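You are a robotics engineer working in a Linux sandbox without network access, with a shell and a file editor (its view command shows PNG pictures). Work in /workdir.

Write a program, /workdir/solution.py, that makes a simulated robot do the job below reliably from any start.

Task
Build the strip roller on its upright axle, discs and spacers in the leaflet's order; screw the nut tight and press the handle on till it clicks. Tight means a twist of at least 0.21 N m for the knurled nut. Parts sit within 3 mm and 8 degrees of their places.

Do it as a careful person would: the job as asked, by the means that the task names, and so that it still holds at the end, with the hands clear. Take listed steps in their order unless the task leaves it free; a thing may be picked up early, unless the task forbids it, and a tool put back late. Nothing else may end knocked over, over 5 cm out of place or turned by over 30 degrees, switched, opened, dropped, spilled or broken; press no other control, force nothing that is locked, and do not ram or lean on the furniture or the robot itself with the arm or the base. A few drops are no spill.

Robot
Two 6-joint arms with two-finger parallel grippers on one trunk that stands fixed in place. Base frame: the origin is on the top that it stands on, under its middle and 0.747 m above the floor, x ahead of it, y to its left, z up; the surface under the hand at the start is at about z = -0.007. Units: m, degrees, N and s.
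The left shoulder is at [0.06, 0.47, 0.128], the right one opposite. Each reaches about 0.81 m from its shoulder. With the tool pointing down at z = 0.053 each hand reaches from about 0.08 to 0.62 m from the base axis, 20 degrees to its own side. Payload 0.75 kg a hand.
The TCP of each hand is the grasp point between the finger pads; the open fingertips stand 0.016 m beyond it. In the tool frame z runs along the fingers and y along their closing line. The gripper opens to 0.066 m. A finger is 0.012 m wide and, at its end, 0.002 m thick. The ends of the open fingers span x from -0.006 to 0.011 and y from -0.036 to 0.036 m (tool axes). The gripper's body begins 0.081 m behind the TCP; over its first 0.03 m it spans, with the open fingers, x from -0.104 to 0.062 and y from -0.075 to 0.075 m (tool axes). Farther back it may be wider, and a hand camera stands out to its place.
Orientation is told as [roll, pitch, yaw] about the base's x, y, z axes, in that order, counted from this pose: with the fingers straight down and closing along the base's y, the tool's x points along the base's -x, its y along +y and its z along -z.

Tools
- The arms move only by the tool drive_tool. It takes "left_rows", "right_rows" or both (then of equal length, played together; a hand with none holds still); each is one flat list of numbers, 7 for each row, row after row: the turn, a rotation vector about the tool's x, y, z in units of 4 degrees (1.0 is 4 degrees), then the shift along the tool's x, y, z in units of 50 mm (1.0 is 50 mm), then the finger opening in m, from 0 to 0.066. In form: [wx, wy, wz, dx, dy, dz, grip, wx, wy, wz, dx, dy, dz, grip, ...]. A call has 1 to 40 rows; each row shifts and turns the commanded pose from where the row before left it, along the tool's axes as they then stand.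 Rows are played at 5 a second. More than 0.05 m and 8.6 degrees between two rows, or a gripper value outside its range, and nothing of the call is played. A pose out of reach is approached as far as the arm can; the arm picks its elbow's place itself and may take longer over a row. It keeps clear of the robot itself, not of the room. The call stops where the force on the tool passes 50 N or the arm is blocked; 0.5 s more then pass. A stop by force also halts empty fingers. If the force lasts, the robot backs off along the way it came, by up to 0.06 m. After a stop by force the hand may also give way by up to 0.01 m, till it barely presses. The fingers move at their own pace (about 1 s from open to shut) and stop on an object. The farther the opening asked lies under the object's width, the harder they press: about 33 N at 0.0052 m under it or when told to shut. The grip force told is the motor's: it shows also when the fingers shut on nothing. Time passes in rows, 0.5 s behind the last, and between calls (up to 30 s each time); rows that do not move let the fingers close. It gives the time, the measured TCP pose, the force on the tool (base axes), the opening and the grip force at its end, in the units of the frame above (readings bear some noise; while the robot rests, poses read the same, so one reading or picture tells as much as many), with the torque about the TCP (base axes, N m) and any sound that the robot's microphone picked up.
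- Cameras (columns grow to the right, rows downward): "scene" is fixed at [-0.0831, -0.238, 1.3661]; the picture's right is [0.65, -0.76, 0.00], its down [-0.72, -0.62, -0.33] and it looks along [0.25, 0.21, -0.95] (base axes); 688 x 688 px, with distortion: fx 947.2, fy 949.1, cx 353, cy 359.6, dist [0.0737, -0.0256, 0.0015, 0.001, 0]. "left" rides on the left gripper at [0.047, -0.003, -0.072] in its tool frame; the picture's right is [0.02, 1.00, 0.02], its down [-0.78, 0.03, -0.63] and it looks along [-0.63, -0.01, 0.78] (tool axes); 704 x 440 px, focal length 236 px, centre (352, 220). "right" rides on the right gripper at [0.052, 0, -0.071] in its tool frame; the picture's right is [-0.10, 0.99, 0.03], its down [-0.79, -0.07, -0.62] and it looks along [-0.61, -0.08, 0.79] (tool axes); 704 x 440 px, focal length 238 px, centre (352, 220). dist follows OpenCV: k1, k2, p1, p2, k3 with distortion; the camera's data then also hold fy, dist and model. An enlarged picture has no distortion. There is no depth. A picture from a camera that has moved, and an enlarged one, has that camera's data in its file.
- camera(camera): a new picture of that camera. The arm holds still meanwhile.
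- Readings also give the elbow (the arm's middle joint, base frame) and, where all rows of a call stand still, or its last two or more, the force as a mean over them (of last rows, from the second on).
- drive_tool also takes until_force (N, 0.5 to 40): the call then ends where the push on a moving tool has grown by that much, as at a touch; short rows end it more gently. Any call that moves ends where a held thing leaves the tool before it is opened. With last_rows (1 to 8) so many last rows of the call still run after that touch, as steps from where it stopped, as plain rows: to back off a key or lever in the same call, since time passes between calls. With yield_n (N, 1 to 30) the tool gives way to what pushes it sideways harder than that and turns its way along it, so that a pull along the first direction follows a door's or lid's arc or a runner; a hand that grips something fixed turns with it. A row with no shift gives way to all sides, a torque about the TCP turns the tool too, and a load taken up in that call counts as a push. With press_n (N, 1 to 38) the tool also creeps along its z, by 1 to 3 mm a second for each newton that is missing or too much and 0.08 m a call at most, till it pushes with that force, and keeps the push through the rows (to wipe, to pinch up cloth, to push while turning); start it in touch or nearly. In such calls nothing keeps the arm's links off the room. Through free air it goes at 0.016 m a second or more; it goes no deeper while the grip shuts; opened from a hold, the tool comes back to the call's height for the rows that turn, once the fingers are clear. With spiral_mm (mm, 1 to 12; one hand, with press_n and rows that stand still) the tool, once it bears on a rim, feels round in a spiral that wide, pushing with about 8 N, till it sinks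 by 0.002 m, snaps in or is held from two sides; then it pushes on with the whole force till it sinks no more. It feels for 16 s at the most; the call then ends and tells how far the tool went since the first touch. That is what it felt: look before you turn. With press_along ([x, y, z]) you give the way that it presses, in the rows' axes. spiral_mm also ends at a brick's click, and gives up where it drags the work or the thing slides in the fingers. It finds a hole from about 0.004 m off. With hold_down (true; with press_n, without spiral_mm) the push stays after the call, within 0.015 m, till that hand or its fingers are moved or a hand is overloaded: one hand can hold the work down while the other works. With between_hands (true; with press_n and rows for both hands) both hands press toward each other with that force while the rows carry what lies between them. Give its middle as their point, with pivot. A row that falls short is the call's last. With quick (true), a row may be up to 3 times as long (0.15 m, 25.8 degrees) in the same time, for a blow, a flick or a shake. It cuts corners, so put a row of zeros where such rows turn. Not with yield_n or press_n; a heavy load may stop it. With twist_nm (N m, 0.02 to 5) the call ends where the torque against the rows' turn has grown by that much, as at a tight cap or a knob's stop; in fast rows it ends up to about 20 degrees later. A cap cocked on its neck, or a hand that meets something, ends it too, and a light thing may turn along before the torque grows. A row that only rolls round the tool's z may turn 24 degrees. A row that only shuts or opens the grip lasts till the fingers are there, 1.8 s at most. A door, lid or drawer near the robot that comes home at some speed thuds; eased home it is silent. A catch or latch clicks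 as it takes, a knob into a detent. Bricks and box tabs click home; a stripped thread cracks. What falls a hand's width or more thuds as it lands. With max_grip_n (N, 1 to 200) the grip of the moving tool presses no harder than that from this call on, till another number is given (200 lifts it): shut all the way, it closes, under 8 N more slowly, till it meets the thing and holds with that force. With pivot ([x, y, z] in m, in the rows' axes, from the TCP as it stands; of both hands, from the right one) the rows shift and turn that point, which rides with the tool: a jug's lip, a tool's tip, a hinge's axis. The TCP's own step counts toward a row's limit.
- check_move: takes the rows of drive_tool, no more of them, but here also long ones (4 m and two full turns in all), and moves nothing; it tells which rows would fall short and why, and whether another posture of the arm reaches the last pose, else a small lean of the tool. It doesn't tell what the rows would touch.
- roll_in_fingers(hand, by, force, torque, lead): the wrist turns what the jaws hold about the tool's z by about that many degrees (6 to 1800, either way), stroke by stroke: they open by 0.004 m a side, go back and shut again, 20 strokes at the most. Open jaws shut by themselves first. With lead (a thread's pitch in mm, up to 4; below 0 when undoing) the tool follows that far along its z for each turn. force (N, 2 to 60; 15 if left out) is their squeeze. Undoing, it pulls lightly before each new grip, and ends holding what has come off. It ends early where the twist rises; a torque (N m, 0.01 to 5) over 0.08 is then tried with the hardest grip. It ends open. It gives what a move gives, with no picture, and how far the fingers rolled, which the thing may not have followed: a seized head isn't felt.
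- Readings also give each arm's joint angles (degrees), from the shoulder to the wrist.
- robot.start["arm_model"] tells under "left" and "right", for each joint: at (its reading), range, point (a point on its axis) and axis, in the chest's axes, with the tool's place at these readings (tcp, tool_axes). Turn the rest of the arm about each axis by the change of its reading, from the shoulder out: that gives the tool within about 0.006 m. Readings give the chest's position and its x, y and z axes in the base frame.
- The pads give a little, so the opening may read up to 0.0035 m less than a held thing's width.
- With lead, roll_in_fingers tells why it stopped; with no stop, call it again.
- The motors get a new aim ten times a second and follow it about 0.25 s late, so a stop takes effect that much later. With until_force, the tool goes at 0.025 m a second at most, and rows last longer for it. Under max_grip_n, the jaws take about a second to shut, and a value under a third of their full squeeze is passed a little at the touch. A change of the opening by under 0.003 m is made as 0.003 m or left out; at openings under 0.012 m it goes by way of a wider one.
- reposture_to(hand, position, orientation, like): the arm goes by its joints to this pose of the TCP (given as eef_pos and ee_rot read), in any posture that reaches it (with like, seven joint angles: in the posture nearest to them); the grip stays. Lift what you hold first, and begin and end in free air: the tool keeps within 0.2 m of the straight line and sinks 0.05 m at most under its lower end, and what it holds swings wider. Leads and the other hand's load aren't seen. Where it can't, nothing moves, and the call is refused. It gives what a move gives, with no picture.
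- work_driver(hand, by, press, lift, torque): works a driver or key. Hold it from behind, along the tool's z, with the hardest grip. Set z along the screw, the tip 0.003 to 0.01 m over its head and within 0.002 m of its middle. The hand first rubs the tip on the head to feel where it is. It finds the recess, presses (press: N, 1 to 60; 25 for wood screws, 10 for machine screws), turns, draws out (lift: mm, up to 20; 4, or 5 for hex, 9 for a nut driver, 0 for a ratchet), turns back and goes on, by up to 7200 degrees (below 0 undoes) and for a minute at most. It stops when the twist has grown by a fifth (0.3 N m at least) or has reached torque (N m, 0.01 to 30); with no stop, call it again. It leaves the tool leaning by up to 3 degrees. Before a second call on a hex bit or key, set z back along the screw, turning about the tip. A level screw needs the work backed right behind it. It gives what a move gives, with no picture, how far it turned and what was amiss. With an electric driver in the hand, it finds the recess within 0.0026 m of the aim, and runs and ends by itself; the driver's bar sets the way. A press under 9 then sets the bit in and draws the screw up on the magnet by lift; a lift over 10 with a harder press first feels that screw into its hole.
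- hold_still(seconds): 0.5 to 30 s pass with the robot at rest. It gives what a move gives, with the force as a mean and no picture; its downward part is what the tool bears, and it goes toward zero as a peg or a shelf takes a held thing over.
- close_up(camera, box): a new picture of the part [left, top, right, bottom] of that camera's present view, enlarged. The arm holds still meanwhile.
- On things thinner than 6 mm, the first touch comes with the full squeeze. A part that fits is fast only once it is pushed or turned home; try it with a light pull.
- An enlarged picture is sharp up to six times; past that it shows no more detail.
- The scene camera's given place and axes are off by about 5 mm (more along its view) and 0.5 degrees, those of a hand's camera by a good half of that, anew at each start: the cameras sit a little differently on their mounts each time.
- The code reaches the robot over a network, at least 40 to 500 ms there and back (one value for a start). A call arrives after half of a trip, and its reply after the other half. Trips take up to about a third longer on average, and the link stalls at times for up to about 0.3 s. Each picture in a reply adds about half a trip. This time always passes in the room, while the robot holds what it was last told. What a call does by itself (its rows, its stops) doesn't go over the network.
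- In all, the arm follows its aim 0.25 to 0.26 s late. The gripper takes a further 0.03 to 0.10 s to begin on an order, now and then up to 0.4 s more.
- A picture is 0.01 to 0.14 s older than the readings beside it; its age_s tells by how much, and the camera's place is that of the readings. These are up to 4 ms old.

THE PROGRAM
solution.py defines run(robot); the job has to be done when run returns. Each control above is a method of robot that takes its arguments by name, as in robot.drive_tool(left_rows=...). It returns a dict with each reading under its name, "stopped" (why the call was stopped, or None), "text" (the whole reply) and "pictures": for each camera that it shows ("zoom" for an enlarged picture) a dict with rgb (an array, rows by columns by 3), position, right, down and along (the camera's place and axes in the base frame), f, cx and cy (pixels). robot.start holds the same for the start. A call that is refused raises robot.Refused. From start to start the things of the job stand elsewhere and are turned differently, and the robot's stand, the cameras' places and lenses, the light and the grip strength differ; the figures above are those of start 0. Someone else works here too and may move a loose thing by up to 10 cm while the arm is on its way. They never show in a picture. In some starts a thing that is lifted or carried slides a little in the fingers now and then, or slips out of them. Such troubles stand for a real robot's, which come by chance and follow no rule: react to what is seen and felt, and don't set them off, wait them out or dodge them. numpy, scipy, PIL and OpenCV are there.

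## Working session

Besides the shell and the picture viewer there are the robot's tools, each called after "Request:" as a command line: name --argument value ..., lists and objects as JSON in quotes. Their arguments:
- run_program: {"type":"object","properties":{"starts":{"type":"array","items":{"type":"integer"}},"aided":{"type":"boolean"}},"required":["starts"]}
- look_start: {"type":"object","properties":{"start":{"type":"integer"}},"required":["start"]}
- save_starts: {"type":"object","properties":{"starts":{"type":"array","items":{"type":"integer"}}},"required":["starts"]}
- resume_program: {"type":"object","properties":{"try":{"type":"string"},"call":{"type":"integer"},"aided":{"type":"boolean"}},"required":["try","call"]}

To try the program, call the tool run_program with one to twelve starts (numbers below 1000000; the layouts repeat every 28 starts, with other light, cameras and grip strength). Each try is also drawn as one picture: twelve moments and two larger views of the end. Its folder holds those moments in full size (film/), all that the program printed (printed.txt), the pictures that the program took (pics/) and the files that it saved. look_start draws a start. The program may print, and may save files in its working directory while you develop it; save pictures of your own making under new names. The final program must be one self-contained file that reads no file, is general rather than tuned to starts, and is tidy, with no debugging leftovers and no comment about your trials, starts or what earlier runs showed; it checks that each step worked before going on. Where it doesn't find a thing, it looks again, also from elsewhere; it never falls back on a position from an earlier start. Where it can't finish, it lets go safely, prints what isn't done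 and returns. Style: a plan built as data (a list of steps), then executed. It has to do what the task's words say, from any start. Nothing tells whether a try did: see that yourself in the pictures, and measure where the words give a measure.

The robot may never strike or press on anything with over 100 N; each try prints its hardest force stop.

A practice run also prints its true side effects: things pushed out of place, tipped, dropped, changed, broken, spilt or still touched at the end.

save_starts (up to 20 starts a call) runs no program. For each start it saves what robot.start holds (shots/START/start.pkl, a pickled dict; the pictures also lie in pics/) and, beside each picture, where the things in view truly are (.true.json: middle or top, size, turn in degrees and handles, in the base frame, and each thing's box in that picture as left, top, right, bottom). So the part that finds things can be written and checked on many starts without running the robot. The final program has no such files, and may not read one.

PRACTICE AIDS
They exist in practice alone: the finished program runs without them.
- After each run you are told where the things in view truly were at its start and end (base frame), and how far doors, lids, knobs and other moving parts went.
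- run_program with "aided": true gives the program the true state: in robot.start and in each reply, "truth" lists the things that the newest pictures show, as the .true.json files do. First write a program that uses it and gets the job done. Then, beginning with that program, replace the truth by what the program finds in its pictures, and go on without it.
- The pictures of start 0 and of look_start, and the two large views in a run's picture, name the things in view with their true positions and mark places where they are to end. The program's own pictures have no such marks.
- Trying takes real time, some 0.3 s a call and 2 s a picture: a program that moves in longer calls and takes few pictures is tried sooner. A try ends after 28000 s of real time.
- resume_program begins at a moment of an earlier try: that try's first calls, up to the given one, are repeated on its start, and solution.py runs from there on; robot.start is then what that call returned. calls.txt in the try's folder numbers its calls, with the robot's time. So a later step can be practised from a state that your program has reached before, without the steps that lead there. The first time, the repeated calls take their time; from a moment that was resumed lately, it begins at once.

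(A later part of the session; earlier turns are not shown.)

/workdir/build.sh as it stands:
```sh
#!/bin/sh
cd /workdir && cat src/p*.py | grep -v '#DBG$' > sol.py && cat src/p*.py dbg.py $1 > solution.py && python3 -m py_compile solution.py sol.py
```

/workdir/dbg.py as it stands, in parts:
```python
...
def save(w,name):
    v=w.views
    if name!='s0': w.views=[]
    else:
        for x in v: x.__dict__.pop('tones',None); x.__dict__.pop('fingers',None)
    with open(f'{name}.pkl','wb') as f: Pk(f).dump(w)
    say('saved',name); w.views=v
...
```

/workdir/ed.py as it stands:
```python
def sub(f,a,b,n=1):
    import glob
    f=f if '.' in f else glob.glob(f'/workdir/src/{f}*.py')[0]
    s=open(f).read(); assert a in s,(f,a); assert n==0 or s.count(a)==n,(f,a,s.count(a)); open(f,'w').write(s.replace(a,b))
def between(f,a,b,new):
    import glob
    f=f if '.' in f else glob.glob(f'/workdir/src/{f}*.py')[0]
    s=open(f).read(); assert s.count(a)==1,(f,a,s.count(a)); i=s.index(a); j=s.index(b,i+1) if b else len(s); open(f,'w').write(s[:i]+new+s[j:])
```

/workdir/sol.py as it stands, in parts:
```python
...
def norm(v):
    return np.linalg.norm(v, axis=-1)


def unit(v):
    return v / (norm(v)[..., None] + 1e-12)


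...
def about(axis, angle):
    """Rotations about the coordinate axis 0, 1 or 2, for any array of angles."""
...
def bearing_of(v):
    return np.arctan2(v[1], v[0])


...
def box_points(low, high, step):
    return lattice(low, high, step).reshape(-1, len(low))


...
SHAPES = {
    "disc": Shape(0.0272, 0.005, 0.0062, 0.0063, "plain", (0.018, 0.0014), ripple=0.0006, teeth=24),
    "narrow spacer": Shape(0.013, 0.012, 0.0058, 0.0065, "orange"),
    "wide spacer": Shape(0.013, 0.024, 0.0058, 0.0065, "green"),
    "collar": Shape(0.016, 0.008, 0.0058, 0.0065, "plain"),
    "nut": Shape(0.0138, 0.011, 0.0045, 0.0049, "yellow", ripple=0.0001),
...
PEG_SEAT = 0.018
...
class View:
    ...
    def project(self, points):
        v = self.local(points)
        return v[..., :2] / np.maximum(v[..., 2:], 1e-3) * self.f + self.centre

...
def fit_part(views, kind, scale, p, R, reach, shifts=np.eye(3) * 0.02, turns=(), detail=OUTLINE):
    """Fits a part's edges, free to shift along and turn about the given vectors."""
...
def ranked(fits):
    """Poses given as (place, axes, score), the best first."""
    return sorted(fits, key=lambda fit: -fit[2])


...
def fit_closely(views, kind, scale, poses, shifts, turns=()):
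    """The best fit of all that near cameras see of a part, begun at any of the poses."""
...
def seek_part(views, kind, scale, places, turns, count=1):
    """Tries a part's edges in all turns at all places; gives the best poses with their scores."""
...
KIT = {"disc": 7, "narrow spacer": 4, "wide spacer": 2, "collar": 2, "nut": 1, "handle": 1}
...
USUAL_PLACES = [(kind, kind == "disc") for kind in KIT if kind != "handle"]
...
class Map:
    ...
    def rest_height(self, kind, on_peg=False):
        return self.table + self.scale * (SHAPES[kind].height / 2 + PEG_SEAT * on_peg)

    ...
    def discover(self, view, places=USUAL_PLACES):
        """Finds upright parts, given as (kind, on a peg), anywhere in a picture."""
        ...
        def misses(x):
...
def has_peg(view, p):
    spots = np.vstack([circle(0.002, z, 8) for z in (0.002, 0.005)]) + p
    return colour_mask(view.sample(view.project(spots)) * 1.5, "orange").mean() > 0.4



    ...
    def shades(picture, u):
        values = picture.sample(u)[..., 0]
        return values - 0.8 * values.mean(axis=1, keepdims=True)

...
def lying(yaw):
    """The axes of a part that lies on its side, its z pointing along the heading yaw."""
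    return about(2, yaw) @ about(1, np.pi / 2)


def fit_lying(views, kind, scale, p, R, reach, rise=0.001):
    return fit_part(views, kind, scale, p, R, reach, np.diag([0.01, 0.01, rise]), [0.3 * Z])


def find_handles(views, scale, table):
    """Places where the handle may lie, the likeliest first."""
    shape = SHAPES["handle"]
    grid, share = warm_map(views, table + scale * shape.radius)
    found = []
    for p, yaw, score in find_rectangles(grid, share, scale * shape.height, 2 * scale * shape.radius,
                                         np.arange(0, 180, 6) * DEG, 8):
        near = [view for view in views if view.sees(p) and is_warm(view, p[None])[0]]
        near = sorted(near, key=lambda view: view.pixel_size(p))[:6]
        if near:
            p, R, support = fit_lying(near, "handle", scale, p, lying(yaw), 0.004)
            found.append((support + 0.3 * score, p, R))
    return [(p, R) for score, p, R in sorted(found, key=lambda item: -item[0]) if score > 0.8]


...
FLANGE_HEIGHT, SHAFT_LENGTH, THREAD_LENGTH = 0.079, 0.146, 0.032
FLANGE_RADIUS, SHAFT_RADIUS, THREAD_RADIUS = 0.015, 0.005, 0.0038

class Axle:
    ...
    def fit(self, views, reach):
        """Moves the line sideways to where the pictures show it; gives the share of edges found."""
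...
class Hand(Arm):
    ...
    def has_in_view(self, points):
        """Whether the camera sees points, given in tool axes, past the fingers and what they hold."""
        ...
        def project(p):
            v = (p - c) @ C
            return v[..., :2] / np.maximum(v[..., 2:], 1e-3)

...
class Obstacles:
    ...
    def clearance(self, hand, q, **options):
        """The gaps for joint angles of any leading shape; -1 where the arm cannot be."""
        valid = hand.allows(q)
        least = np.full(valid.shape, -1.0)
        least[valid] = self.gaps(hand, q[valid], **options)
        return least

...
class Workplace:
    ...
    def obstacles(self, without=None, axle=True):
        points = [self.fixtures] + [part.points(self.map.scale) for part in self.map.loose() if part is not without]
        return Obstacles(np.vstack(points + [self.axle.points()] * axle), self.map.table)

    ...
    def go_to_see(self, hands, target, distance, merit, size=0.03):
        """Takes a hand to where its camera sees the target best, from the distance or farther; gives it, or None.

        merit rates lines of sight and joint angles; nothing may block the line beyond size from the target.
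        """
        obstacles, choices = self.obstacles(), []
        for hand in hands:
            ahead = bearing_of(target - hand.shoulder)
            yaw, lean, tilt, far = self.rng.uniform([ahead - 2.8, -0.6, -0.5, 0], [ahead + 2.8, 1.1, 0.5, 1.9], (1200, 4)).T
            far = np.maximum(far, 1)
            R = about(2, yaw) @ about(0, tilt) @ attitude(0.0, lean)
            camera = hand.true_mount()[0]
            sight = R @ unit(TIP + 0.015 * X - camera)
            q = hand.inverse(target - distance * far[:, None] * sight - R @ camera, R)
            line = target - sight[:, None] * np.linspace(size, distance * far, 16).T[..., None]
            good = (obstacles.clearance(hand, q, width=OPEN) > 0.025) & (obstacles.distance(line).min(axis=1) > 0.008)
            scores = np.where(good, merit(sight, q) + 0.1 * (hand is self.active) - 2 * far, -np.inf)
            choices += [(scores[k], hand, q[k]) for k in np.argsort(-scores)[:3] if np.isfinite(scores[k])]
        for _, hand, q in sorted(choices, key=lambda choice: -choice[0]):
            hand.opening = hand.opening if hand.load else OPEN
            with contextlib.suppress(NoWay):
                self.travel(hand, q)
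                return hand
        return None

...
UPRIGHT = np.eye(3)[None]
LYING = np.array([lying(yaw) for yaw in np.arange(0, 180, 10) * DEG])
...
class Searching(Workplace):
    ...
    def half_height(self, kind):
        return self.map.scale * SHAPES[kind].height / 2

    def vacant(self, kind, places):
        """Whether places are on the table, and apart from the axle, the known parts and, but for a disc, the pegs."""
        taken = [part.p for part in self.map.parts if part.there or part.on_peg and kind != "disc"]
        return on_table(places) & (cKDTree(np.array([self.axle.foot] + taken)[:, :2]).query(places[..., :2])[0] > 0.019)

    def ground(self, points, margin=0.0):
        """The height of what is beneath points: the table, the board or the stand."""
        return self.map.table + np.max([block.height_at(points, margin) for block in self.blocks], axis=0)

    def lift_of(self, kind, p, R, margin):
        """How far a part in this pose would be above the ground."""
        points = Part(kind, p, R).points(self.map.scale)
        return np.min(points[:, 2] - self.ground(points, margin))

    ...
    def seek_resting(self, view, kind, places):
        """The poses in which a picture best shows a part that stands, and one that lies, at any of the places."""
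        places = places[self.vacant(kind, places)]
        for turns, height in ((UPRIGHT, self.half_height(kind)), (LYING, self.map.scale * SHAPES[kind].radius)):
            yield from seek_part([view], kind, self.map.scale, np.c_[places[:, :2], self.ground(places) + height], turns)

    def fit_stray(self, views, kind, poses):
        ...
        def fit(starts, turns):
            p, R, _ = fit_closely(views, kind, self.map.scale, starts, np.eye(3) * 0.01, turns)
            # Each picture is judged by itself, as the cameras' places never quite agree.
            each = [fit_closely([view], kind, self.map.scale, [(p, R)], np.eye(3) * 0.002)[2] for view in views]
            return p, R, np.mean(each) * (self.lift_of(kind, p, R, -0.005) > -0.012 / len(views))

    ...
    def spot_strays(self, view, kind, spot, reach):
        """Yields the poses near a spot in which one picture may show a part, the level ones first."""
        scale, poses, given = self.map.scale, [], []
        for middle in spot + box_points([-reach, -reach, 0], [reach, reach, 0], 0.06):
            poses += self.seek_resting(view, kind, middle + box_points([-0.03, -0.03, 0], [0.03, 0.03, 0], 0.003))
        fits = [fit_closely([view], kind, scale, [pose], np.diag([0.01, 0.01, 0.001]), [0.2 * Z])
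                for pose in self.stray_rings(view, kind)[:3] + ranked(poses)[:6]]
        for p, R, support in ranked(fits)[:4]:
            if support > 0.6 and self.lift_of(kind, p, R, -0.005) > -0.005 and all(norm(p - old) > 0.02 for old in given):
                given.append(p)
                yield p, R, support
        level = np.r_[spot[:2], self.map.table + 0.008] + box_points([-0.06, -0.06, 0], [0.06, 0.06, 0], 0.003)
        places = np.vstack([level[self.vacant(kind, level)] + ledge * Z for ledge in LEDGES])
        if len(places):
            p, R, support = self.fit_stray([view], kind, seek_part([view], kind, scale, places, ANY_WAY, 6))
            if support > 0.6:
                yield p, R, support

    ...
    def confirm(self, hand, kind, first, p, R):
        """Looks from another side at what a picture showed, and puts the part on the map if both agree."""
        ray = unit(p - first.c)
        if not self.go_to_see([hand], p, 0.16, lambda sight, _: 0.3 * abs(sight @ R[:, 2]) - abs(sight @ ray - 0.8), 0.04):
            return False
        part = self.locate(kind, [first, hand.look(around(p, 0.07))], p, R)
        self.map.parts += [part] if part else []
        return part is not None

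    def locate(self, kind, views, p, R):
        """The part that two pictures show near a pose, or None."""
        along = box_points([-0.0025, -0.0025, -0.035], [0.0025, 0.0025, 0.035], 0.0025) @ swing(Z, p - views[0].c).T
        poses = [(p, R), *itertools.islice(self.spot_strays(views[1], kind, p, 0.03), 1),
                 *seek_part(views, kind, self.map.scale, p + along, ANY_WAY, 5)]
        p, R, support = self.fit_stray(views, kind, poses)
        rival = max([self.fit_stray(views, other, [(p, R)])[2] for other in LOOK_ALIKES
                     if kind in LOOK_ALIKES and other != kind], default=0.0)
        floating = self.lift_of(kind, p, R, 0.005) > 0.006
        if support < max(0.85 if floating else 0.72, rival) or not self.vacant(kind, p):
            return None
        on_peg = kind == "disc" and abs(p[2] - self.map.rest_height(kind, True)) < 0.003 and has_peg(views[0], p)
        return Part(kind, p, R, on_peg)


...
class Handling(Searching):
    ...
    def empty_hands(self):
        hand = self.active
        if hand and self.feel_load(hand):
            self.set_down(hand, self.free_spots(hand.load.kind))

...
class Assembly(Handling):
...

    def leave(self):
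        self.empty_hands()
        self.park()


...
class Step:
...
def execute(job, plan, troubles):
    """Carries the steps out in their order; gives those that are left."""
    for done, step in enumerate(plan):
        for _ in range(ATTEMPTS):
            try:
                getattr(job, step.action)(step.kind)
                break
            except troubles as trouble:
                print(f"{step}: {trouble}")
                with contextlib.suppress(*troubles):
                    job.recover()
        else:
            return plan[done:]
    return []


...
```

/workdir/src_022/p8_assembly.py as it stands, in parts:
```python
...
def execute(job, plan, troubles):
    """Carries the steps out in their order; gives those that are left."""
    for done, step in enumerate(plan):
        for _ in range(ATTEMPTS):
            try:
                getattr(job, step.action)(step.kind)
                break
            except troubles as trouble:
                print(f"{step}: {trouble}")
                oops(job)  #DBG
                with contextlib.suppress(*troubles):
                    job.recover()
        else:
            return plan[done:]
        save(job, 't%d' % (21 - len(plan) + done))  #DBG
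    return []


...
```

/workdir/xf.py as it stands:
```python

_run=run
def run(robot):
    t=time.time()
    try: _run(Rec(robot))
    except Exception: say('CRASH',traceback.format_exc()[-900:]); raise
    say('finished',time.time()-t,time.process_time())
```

```bash
cd /workdir && python3 - <<'E'
from ed import *
sub('p7','0.85 if floating else 0.72','0.8 if floating else 0.65')
sub('p8','''    def leave(self):
        self.empty_hands()''','''    def put_away(self, _hands):
        self.empty_hands()''')
sub('p8','''    with contextlib.suppress(*troubles):
        job.leave()
''','''    left += execute(job, [Step("put_away", "hands")], troubles)
''')
sub('p8',"""        save(job, 't%d' % (21 - len(plan) + done))  #DBG""","""        save(job, 't%d' % (21 - len(plan) + done + (step.kind == 'hands')))  #DBG""")
E
./build.sh xf.py; sed -n 1,12p src/p2_vision.py; sed -n 50,57p src/p2_vision.py; sed -n '1,9p;31,113p;127,180p' src/p3_map.py; awk 'length>120{print FILENAME":"FNR": "length}' sol.py | tr '\n' ' '; wc -l sol.py
```

```text
# ----------------------------------------------------------------------------- the kit
# Nominal sizes; the whole kit is larger or smaller by one factor, which is measured.


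@dataclass(frozen=True)
class Shape:
    """A part with a bore along its z axis, centred on its middle."""
    radius: float
    height: float
    bore: float
    mouth: float  # the bore's radius where it meets a face
    "collar": Shape(0.016, 0.008, 0.0058, 0.0065, "plain"),
    "nut": Shape(0.0138, 0.011, 0.0045, 0.0049, "yellow", ripple=0.0001),
    "handle": Shape(0.012, 0.0627, 0.005, 0.0055, "brown", (0.0018, 0.0018), ripple=0.0002, square=True),
}
TOOTH = 0.0011
PEG_SEAT = 0.018

# ----------------------------------------------------------------------------- pictures

# ----------------------------------------------------------------------------- map and calibration

KIT = {"disc": 7, "narrow spacer": 4, "wide spacer": 2, "collar": 2, "nut": 1, "handle": 1}
LOOK_ALIKES = ["narrow spacer", "nut"]
USUAL_PLACES = [(kind, kind == "disc") for kind in KIT if kind != "handle"]


@dataclass(eq=False)
class Map:
    """The parts on the table and the cameras' errors, adjusted together to all sightings."""

    def __init__(self, carriers):
        self.carriers = carriers
        self.parts, self.sightings = [], {}
        self.table, self.scale, self.scale_doubt = -0.005, 1.0, 0.1

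    def loose(self, kind=None):
        return [part for part in self.parts if part.there and kind in (None, part.kind)]

    def rest_height(self, kind, on_peg=False):
        return self.table + self.scale * (SHAPES[kind].height / 2 + PEG_SEAT * on_peg)

    def times_seen(self, part):
        return sum(key[1] is part for key in self.sightings)

    def measure(self, view, kind, guess, reach):
        """Where an upright part lies by its outline alone, or None if it is not there."""
        if not view.sees(guess) or view.pixel_size(guess) > 0.2 * SHAPES[kind].radius:
            return None
        ray = unit(guess - view.c)
        side = unit(np.cross(ray, Z + 1e-3 * X))
        depth = norm(guess - view.c) * self.scale_doubt + reach
        shifts = [2 * reach * side, 2 * reach * np.cross(ray, side), depth * ray]
        p, _, support = fit_part([view], kind, self.scale, guess, np.eye(3), reach, shifts)
        if support > 0.72 and abs((p - guess) @ ray) < 1.5 * depth and has_colour(view, kind, self.scale, p):
            return p
        return None

    def record(self, view, part, p, kind=None):
        v, blur, shape = view.local(p), view.pixel_size(p), SHAPES[kind or part.kind]
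        doubts = (np.hypot(0.25 * blur, 0.00025) / norm(v),
                  np.hypot(0.5 * blur + 1500 * blur ** 2, 0.00005 + shape.ripple) / shape.radius)
        self.sightings[view.key, part] = (view.carrier, np.r_[view.reading, v / (self.scale * shape.radius), doubts])
        part.hues.append(np.median(yellowness(face_tones(view, part.kind, self.scale, p))))

    def resight(self, view, reach=0.004):
        """Records every known part that the picture shows where it is expected."""
        for part in self.loose():
            new = part.upright and (view.key, part) not in self.sightings
            p = self.measure(view, part.kind, part.p, reach) if new else None
            if p is not None:
                self.record(view, part, p)

    def lock_on(self, view, doubt, least):
        """Records known parts in a picture from a camera that is not calibrated yet."""
        parts = [part for part in self.loose() if part.kind != "collar" and part.upright]
        marks = [(part.p + 0.004 * Z, "orange", 7e-5) if part.kind == "disc"
                 else (part.p, SHAPES[part.kind].colour, 6e-4) for part in parts]
        pairs = align_to_blobs(view, marks, doubt)
        for k, ray in pairs.items() if len(pairs) >= least else ():
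            guess = view.c + ray * norm(marks[k][0] - view.c) + parts[k].p - marks[k][0]
            p = self.measure(view, parts[k].kind, guess, 0.004)
            if p is not None:
                self.record(view, parts[k], p)

    def discover(self, view, places=USUAL_PLACES):
        """Finds upright parts, given as (kind, on a peg), anywhere in a picture."""
        scales = [self.scale] if self.scale_doubt < 0.05 else [0.95, 1.0, 1.05]
        wanted = [(kind, s, self.rest_height(kind, peg) + SHAPES[kind].height / 2)
                  for kind, peg in places for s in (scales if peg else [self.scale])]
        found = []
        for kind, s, guess, _ in sorted(ring_candidates(view, wanted), key=lambda c: -c[3]):
            steep = unit(view.c - guess)[2] > 0.4
            if not steep or any(norm(guess - part.p) < 0.02 for part in found) or not has_colour(view, kind, s, guess):
                continue
            peg = guess[2] > self.rest_height(kind) + PEG_SEAT / 2
            if kind == "disc" and peg != has_peg(view, guess):
                continue
            p = self.measure(view, kind, guess, 0.002)
            if p is None:
                continue
            place = view.on_plane(view.project(p), self.rest_height(kind, peg))
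            known = [part for part in self.loose() if norm(part.p - place) < 0.015
                     and (part.kind == kind or {part.kind, kind} == set(LOOK_ALIKES))]
            part = known[0] if known else Part(kind, place, on_peg=peg)
            if not known:
                self.parts.append(part)
            self.record(view, part, p, kind)
            found.append(part)
        return found

    def adjust(self):
        """Solves for the cameras' errors, the table's height, the kit's size and the places."""
        parts = [part for part in self.parts if self.times_seen(part)]
        if not parts:
            return
        index = {part: k for k, part in enumerate(parts)}
        lifts = np.array([SHAPES[part.kind].height / 2 + PEG_SEAT * part.on_peg for part in parts])
        radii = np.array([[SHAPES[part.kind].radius] for part in parts])
        groups = []
        for carrier in self.carriers:
            own = [(index[part], row) for (_, part), (c, row) in self.sightings.items()
                   if c is carrier and part in index]
            if own:
                groups.append((carrier, *map(np.array, zip(*own))))
        cuts = np.cumsum([len(c.spread) for c in self.carriers])
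        spread = np.concatenate([c.spread for c in self.carriers] + [[0.01, 0.05], np.full(2 * len(parts), 0.05)])
        prior = np.concatenate([c.prior for c in self.carriers] + [[-0.005, 1.0]] + [part.p[:2] for part in parts])

        def misses(x):
            *errors, rest = np.split(prior + x * spread, cuts)
            for carrier, values in zip(self.carriers, errors):
                carrier.errors = values
            self.table, self.scale = rest[:2]
            places = np.c_[rest[2:].reshape(-1, 2), self.table + self.scale * lifts]
            out = []
            for carrier, which, rows in groups:
                c, C = carrier.camera_pose(rows[:, :6])
                v, seen = ((places[which] - c)[:, None] @ C)[:, 0], rows[:, 6:9] * self.scale * radii[which]
                out.append(np.c_[(unit(v) - unit(seen)) / rows[:, 9:10], np.log(norm(v) / norm(seen)) / rows[:, 10]])
            return np.vstack(out), places

        x = np.concatenate([c.errors for c in self.carriers] + [[self.table, self.scale], prior[cuts[-1] + 2:]])
        x = (x - prior) / spread
        for _ in range(12):
            miss = misses(x)[0]
            J = np.array([(misses(x + 1e-4 * d)[0] - miss).ravel() for d in np.eye(len(x))]).T * 1e4
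            usual = np.concatenate([np.full(len(m), max(2.0, np.median(norm(m))))
                                    for m in np.split(miss, np.cumsum([len(g[1]) for g in groups])[:-1])])
            w = np.repeat(1 / (1 + (norm(miss) / usual) ** 2), 4)
            step = np.linalg.solve(J.T * w @ J + np.eye(len(x)), -J.T @ (w * miss.ravel()) - x)
            x = x + step
            if np.abs(step).max() < 0.005:
                break
        self.misses, places = misses(x)
        for part, p in zip(parts, places):
            part.p = p


def has_peg(view, p):
    spots = np.vstack([circle(0.002, z, 8) for z in (0.002, 0.005)]) + p
    return colour_mask(view.sample(view.project(spots)) * 1.5, "orange").mean() > 0.4

sol.py:860: 122 sol.py:1522: 124 sol.py:1598: 123 sol.py:1612: 121 sol.py:1634: 122 sol.py:1655: 123 sol.py:2022: 123 sol.py:2034: 125 sol.py:2087: 126 sol.py:2239: 121 2324 sol.py
```

```bash
cd /workdir && python3 - <<'E'
from ed import *
sub('p3','''        self.misses, places = misses(x)
        for part, p in zip(parts, places):''','''        self.misses = misses(x)[0]  #DBG
        for part, p in zip(parts, misses(x)[1]):''')
sub('p3','''USUAL_PLACES = [(kind, kind == "disc") for kind in KIT if kind != "handle"]
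''','')
sub('p3','''    def discover(self, view, places=USUAL_PLACES):
        """Finds upright parts, given as (kind, on a peg), anywhere in a picture."""
        scales = [self.scale] if self.scale_doubt < 0.05 else [0.95, 1.0, 1.05]
        wanted = [(kind, s, self.rest_height(kind, peg) + SHAPES[kind].height / 2)
                  for kind, peg in places for s in (scales if peg else [self.scale])]
''','''    def discover(self, view):
        """Finds discs on their pegs, and rings that stand on the table, anywhere in a picture."""
        scales = [self.scale] if self.scale_doubt < 0.05 else [0.95, 1.0, 1.05]
        wanted = [(kind, s, self.rest_height(kind, kind == "disc") + SHAPES[kind].height / 2)
                  for kind in KIT if kind != "handle" for s in (scales if kind == "disc" else [self.scale])]
''')
sub('p3','''            peg = guess[2] > self.rest_height(kind) + PEG_SEAT / 2
            if kind == "disc" and peg != has_peg(view, guess):
''','''            peg = kind == "disc"
            if peg and not has_peg(view, guess):
''')
sub('p3','''            found.append(part)
        return found
''','''            found.append(part)
''')
E
./build.sh xf.py; awk 'length>120' sol.py; cat > unused.py <<'E'
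import ast,re,collections
s=open('sol.py').read(); t=ast.parse(s); C=collections.Counter(re.findall(r'\w+',s))
names=set()
for n in ast.walk(t):
    if isinstance(n,(ast.FunctionDef,ast.ClassDef)): names.add(n.name)
    if isinstance(n,ast.Name) and isinstance(n.ctx,ast.Store): names.add(n.id)
    if isinstance(n,ast.Attribute) and isinstance(n.ctx,ast.Store): names.add(n.attr)
    if isinstance(n,ast.alias): names.add((n.asname or n.name))
print([n for n in names if C[n]<2])
for f in ast.walk(t):
    if isinstance(f,ast.FunctionDef):
        st={n.id for n in ast.walk(f) if isinstance(n,ast.Name) and isinstance(n.ctx,ast.Store)}|{a.arg for a in f.args.args}
        ld={n.id for n in ast.walk(f) if isinstance(n,ast.Name) and isinstance(n.ctx,ast.Load)}
        u=[x for x in st-ld if not x.startswith('_') and x!='self']
        if u: print(f.name,u)
E
python3 unused.py; grep -n "fit_lying\|rise=" sol.py
```

```text
    cost = np.array([np.max([norm(shades(other, other.project(view.c + depth * rays)) - own) for other in others], axis=0)
            yaw, lean, tilt, far = self.rng.uniform([ahead - 2.8, -0.6, -0.5, 0], [ahead + 2.8, 1.1, 0.5, 1.9], (1200, 4)).T
        rings, changes = ([p for p, _, _ in ranked((p, R, score - max(norm(p - last_seen), 0.1)) for p, R, score in hints)]
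            yield from seek_part([view], kind, self.map.scale, np.c_[places[:, :2], self.ground(places) + height], turns)
            if support > 0.6 and self.lift_of(kind, p, R, -0.005) > -0.005 and all(norm(p - old) > 0.02 for old in given):
        if not self.go_to_see([hand], p, 0.16, lambda sight, _: 0.3 * abs(sight @ R[:, 2]) - abs(sight @ ray - 0.8), 0.04):
        good = hand.has_in_view((thread - places[:, None]) @ R).all(axis=1) & (self.obstacles().clearance(hand, q) > 0.018)
        found = bool(views) and any(axle.fit(views, reach) > 0.5 for reach in (0.004, 0.008, 0.014)[:1 if axle.stack else 3])
        p, R, support = fit_closely([view], kind, axle.scale, poses, np.diag([0.001, 0.001, 0.002]), [0.1 * Z] * shape.square)
            if hand.heard_click or norm(drift[:2]) > 0.009 or -drift[2] > self.axle.gap + 0.008 or norm(hand.force) > 44:
['__str__', 'FLANGE_RADIUS']
sight_on_axle ['R']
911:def fit_lying(views, kind, scale, p, R, reach, rise=0.001):
925:            p, R, support = fit_lying(near, "handle", scale, p, lying(yaw), 0.004)
```

```bash
cd /workdir && export OMP_NUM_THREADS=1 OPENBLAS_NUM_THREADS=1 && python3 - <<'E'
from ed import *
sub('p4','''    cost = np.array([np.max([norm(shades(other, other.project(view.c + depth * rays)) - own) for other in others], axis=0)
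                     for depth in depths]) / norm(own - own.mean(axis=1, keepdims=True))
''','''    cost = np.max([[norm(shades(other, other.project(view.c + depth * rays)) - own) for depth in depths]
                   for other in others], axis=0) / norm(own - own.mean(axis=1, keepdims=True))
''')
sub('p4','FLANGE_RADIUS, SHAFT_RADIUS, THREAD_RADIUS = 0.015, 0.005, 0.0038','SHAFT_RADIUS, THREAD_RADIUS = 0.005, 0.0038')
between('p4','def fit_lying','def find_handles','')
sub('p4','''fit_lying(near, "handle", scale, p, lying(yaw), 0.004)''','''fit_part(near, "handle", scale, p, lying(yaw), 0.004, *ON_THE_LEVEL)''')
sub('p4','''def find_handles''','''ON_THE_LEVEL = np.diag([0.01, 0.01, 0.001]), [0.3 * Z]  # how a part that rests on something can shift and turn


def find_handles''')
sub('p7','''[pose], np.diag([0.01, 0.01, 0.001]), [0.2 * Z])''','''[pose], *ON_THE_LEVEL)''')
sub('p6','''            ahead = bearing_of(target - hand.shoulder)
            yaw, lean, tilt, far = self.rng.uniform([ahead - 2.8, -0.6, -0.5, 0], [ahead + 2.8, 1.1, 0.5, 1.9], (1200, 4)).T
            far = np.maximum(far, 1)
            R = about(2, yaw) @''','''            yaw, lean, tilt, far = self.rng.uniform([-2.8, -0.6, -0.5, 0], [2.8, 1.1, 0.5, 1.9], (1200, 4)).T
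            far = np.maximum(far, 1)
            R = about(2, yaw + bearing_of(target - hand.shoulder)) @''')
sub('p7','''        rings, changes = ([p for p, _, _ in ranked((p, R, score - max(norm(p - last_seen), 0.1)) for p, R, score in hints)]
                          for hints in (rings, changes))
        grid = box_points([0.1, -0.4, last_seen[2]], [0.55, 0.5, last_seen[2]], 0.115)
''','''
        def in_order(hints):
            return [hint[0] for hint in sorted(hints, key=lambda hint: max(norm(hint[0] - last_seen), 0.1) - hint[2])]

        rings, changes = in_order(rings), in_order(changes)
        grid = box_points([0.1, -0.4, last_seen[2]], [0.55, 0.5, last_seen[2]], 0.115)
''')
sub('p7','''        places = places[self.vacant(kind, places)]
        for turns, height in ((UPRIGHT, self.half_height(kind)), (LYING, self.map.scale * SHAPES[kind].radius)):
            yield from seek_part([view], kind, self.map.scale, np.c_[places[:, :2], self.ground(places) + height], turns)
''','''        places = np.c_[places[:, :2], self.ground(places)][self.vacant(kind, places)]
        for turns, height in ((UPRIGHT, self.half_height(kind)), (LYING, self.map.scale * SHAPES[kind].radius)):
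            yield from seek_part([view], kind, self.map.scale, places + height * Z, turns)
''')
sub('p7','''            if support > 0.6 and self.lift_of(kind, p, R, -0.005) > -0.005 and all(norm(p - old) > 0.02 for old in given):
''','''            new = all(norm(p - old) > 0.02 for old in given)
            if new and support > 0.6 and self.lift_of(kind, p, R, -0.005) > -0.005:
''')
sub('p7','''        ray = unit(p - first.c)
        if not self.go_to_see([hand], p, 0.16, lambda sight, _: 0.3 * abs(sight @ R[:, 2]) - abs(sight @ ray - 0.8), 0.04):
''','''        def merit(sight, _):
            return 0.3 * abs(sight @ R[:, 2]) - abs(sight @ unit(p - first.c) - 0.8)

        if not self.go_to_see([hand], p, 0.16, merit, 0.04):
''')
sub('p8','''        good = hand.has_in_view((thread - places[:, None]) @ R).all(axis=1) & (self.obstacles().clearance(hand, q) > 0.018)
''','''        good = hand.has_in_view((thread - places[:, None]) @ R).all(axis=1)
        good &= self.obstacles().clearance(hand, q) > 0.018
''')
sub('p8','''        found = bool(views) and any(axle.fit(views, reach) > 0.5 for reach in (0.004, 0.008, 0.014)[:1 if axle.stack else 3])
''','''        reaches = [0.004] if axle.stack else [0.004, 0.008, 0.014]
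        found = bool(views) and any(axle.fit(views, reach) > 0.5 for reach in reaches)
''')
sub('p8','''        p, R, support = fit_closely([view], kind, axle.scale, poses, np.diag([0.001, 0.001, 0.002]), [0.1 * Z] * shape.square)
''','''        freedom = np.diag([0.001, 0.001, 0.002]), [0.1 * Z] * shape.square
        p, _, support = fit_closely([view], kind, axle.scale, poses, *freedom)
        R = _  #DBG
''')
sub('p8','''            if hand.heard_click or norm(drift[:2]) > 0.009 or -drift[2] > self.axle.gap + 0.008 or norm(hand.force) > 44:
''','''            slid_off = norm(drift[:2]) > 0.009 or -drift[2] > self.axle.gap + 0.008
            if hand.heard_click or slid_off or norm(hand.force) > 44:
''')
E
./build.sh xf.py; awk 'length>120' sol.py; python3 unused.py; ls runs/*/s0.pkl runs/02*/snap.pkl; cat dr.sh xd.py | head -30
```

```text
['__str__']
runs/012_start35/s0.pkl
#!/bin/sh
# dr.sh RUN  : dry runs with both bore directions, prints only hard picks
for b in a b; do python3 dry.py $1 s0 $b > dry/$b.txt 2>&1 & done; wait
f() { sed 's/EXC .*Trouble: /EXC /; s/EXC .*NoWay: /EXC /; s/  */ /g; s/\[ /[/g' | awk '/ pick /{ if ($NF<7) print; next} /set down|EXC|Error|no way|Step|line [0-9]/{print}' | cut -d' ' -f1,3- | cut -c1-140; }
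echo "== $1"; f < dry/a.txt; echo " b:"; f < dry/b.txt | grep -v -e collar -e spacer -e nut -e disc

def run(robot):
    import sys
    robot=Rec(robot); w=restore(f'/workdir/runs/{sys.argv[1]}/s0.pkl',robot); t=time.time()
    V=w.views
    if V: w.find_fixtures([V[9:17],V[17:25],V[28:36],V[36:44]])
    for h in w.hands: h.note(robot.start)
    T=(Trouble,robot.Refused)
    global ATTEMPTS; ATTEMPTS=2
    plan=[s for s in make_plan(['wide spacer','narrow spacer','narrow spacer']*2)]
    for k,p in (('wide spacer',[0.4,0.027,0]),('nut',[0.5,-0.145,0])):
        if len(w.map.loose(k))<KIT[k]: w.map.parts.append(Part(k,p+w.map.rest_height(k)*Z))
    say(execute(w,plan,T)); w.leave(); say(time.time()-t)ls: cannot access 'runs/02*/snap.pkl': No such file or directory
```

```bash
cd /workdir && ls && cat build.sh && ./build.sh xf.py && wc -l sol.py solution.py && diff -r src src_022 | head -150
```

```text
__pycache__
a.log
a.out
b.log
b.out
bench0.pkl
bench1.pkl
build.sh
cache
cs.py
dbg.py
dr.sh
dry
dry.py
ds.py
ed.py
fake.py
fit1.py
lg.sh
lib0.py
load.log
lows.py
mont.py
pics
pnp0.py
pnp1.py
runs
shots
show.py
sn.py
sol.py
sol_019.py
sol_old.py
solution.py
src
src_019
src_021
src_022
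src_ctx2
src_ctx3
st.py
start0
t1.py
t10.py
t11.py
t12.py
t13.py
t14.py
t15.py
t16.py
t17.py
t18.py
t19.py
t2.py
t20.py
t21.py
t22.py
t23.py
t24.py
t25.py
t26.py
t27.py
t28.py
t29.out
t29.py
t3.py
t30.py
t31.py
t32.py
t33.py
t34.py
t4.py
t40.py
t41.py
t42.pkl
t42.py
t43.py
t44.py
t45.py
t46.py
t47.py
t48.py
t49.py
t5.py
t50.py
t51.py
t52.pkl
t52.py
t53.py
t54.py
t55.py
t56.py
t57.py
t58.py
t59.py
t6.py
t7.py
t8.py
t9.py
tr.py
unused.py
v
x1.py
x2.py
x3.py
x4.py
x5.py
x6.py
x7.py
x8.py
x9.py
xd.py
xf.py
xg.py
#!/bin/sh
cd /workdir && cat src/p*.py | grep -v '#DBG$' > sol.py && cat src/p*.py dbg.py $1 > solution.py && python3 -m py_compile solution.py sol.py
  2329 sol.py
  2415 solution.py
  4744 total
diff -r src/p3_map.py src_022/p3_map.py
5a6
> USUAL_PLACES = [(kind, kind == "disc") for kind in KIT if kind != "handle"]
87,88c88,89
<     def discover(self, view):
<         """Finds discs on their pegs, and rings that stand on the table, anywhere in a picture."""
---
>     def discover(self, view, places=USUAL_PLACES):
>         """Finds upright parts, given as (kind, on a peg), anywhere in a picture."""
90,91c91,92
<         wanted = [(kind, s, self.rest_height(kind, kind == "disc") + SHAPES[kind].height / 2)
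<                   for kind in KIT if kind != "handle" for s in (scales if kind == "disc" else [self.scale])]
---
>         wanted = [(kind, s, self.rest_height(kind, peg) + SHAPES[kind].height / 2)
>                   for kind, peg in places for s in (scales if peg else [self.scale])]
97,98c98,99
<             peg = kind == "disc"
<             if peg and not has_peg(view, guess):
---
>             peg = guess[2] > self.rest_height(kind) + PEG_SEAT / 2
>             if kind == "disc" and peg != has_peg(view, guess):
110a112
>         return found
168,169c170,171
<         self.misses = misses(x)[0]  #DBG
<         for part, p in zip(parts, misses(x)[1]):
---
>         self.misses, places = misses(x)
>         for part, p in zip(parts, places):
diff -r src/p4_room.py src_022/p4_room.py
20,21c20,21
<     cost = np.max([[norm(shades(other, other.project(view.c + depth * rays)) - own) for depth in depths]
<                    for other in others], axis=0) / norm(own - own.mean(axis=1, keepdims=True))
---
>     cost = np.array([np.max([norm(shades(other, other.project(view.c + depth * rays)) - own) for other in others], axis=0)
>                      for depth in depths]) / norm(own - own.mean(axis=1, keepdims=True))
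74c74,75
< ON_THE_LEVEL = np.diag([0.01, 0.01, 0.001]), [0.3 * Z]  # how a part that rests on something can shift and turn
---
> def fit_lying(views, kind, scale, p, R, reach, rise=0.001):
>     return fit_part(views, kind, scale, p, R, reach, np.diag([0.01, 0.01, rise]), [0.3 * Z])
87c88
<             p, R, support = fit_part(near, "handle", scale, p, lying(yaw), 0.004, *ON_THE_LEVEL)
---
>             p, R, support = fit_lying(near, "handle", scale, p, lying(yaw), 0.004)
192c193
< SHAFT_RADIUS, THREAD_RADIUS = 0.005, 0.0038
---
> FLANGE_RADIUS, SHAFT_RADIUS, THREAD_RADIUS = 0.015, 0.005, 0.0038
diff -r src/p6_job.py src_022/p6_job.py
157c157,158
<             yaw, lean, tilt, far = self.rng.uniform([-2.8, -0.6, -0.5, 0], [2.8, 1.1, 0.5, 1.9], (1200, 4)).T
---
>             ahead = bearing_of(target - hand.shoulder)
>             yaw, lean, tilt, far = self.rng.uniform([ahead - 2.8, -0.6, -0.5, 0], [ahead + 2.8, 1.1, 0.5, 1.9], (1200, 4)).T
159c160
<             R = about(2, yaw + bearing_of(target - hand.shoulder)) @ about(0, tilt) @ attitude(0.0, lean)
---
>             R = about(2, yaw) @ about(0, tilt) @ attitude(0.0, lean)
diff -r src/p7_handling.py src_022/p7_handling.py
51,55c51,52
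< 
<         def in_order(hints):
<             return [hint[0] for hint in sorted(hints, key=lambda hint: max(norm(hint[0] - last_seen), 0.1) - hint[2])]
< 
<         rings, changes = in_order(rings), in_order(changes)
---
>         rings, changes = ([p for p, _, _ in ranked((p, R, score - max(norm(p - last_seen), 0.1)) for p, R, score in hints)]
>                           for hints in (rings, changes))
66c63
<         places = np.c_[places[:, :2], self.ground(places)][self.vacant(kind, places)]
---
>         places = places[self.vacant(kind, places)]
68c65
<             yield from seek_part([view], kind, self.map.scale, places + height * Z, turns)
---
>             yield from seek_part([view], kind, self.map.scale, np.c_[places[:, :2], self.ground(places) + height], turns)
87c84
<         fits = [fit_closely([view], kind, scale, [pose], *ON_THE_LEVEL)
---
>         fits = [fit_closely([view], kind, scale, [pose], np.diag([0.01, 0.01, 0.001]), [0.2 * Z])
90,91c87
<             new = all(norm(p - old) > 0.02 for old in given)
<             if new and support > 0.6 and self.lift_of(kind, p, R, -0.005) > -0.005:
---
>             if support > 0.6 and self.lift_of(kind, p, R, -0.005) > -0.005 and all(norm(p - old) > 0.02 for old in given):
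112,115c108,109
<         def merit(sight, _):
<             return 0.3 * abs(sight @ R[:, 2]) - abs(sight @ unit(p - first.c) - 0.8)
< 
<         if not self.go_to_see([hand], p, 0.16, merit, 0.04):
---
>         ray = unit(p - first.c)
>         if not self.go_to_see([hand], p, 0.16, lambda sight, _: 0.3 * abs(sight @ R[:, 2]) - abs(sight @ ray - 0.8), 0.04):
132c126
<         if support < max(0.8 if floating else 0.65, rival) or not self.vacant(kind, p):
---
>         if support < max(0.85 if floating else 0.72, rival) or not self.vacant(kind, p):
diff -r src/p8_assembly.py src_022/p8_assembly.py
115,116c115
<         good = hand.has_in_view((thread - places[:, None]) @ R).all(axis=1)
<         good &= self.obstacles().clearance(hand, q) > 0.018
---
>         good = hand.has_in_view((thread - places[:, None]) @ R).all(axis=1) & (self.obstacles().clearance(hand, q) > 0.018)
129,130c128
<         reaches = [0.004] if axle.stack else [0.004, 0.008, 0.014]
<         found = bool(views) and any(axle.fit(views, reach) > 0.5 for reach in reaches)
---
>         found = bool(views) and any(axle.fit(views, reach) > 0.5 for reach in (0.004, 0.008, 0.014)[:1 if axle.stack else 3])
187,189c185
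<         freedom = np.diag([0.001, 0.001, 0.002]), [0.1 * Z] * shape.square
<         p, _, support = fit_closely([view], kind, axle.scale, poses, *freedom)
<         R = _  #DBG
---
>         p, R, support = fit_closely([view], kind, axle.scale, poses, np.diag([0.001, 0.001, 0.002]), [0.1 * Z] * shape.square)
346,347c342
<             slid_off = norm(drift[:2]) > 0.009 or -drift[2] > self.axle.gap + 0.008
<             if hand.heard_click or slid_off or norm(hand.force) > 44:
---
>             if hand.heard_click or norm(drift[:2]) > 0.009 or -drift[2] > self.axle.gap + 0.008 or norm(hand.force) > 44:
376c371
<     def put_away(self, _hands):
---
>     def leave(self):
416c411
<         save(job, 't%d' % (21 - len(plan) + done + (step.kind == 'hands')))  #DBG
---
>         save(job, 't%d' % (21 - len(plan) + done))  #DBG
435c430,431
<     left += execute(job, [Step("put_away", "hands")], troubles)
---
>     with contextlib.suppress(*troubles):
>         job.leave()
```

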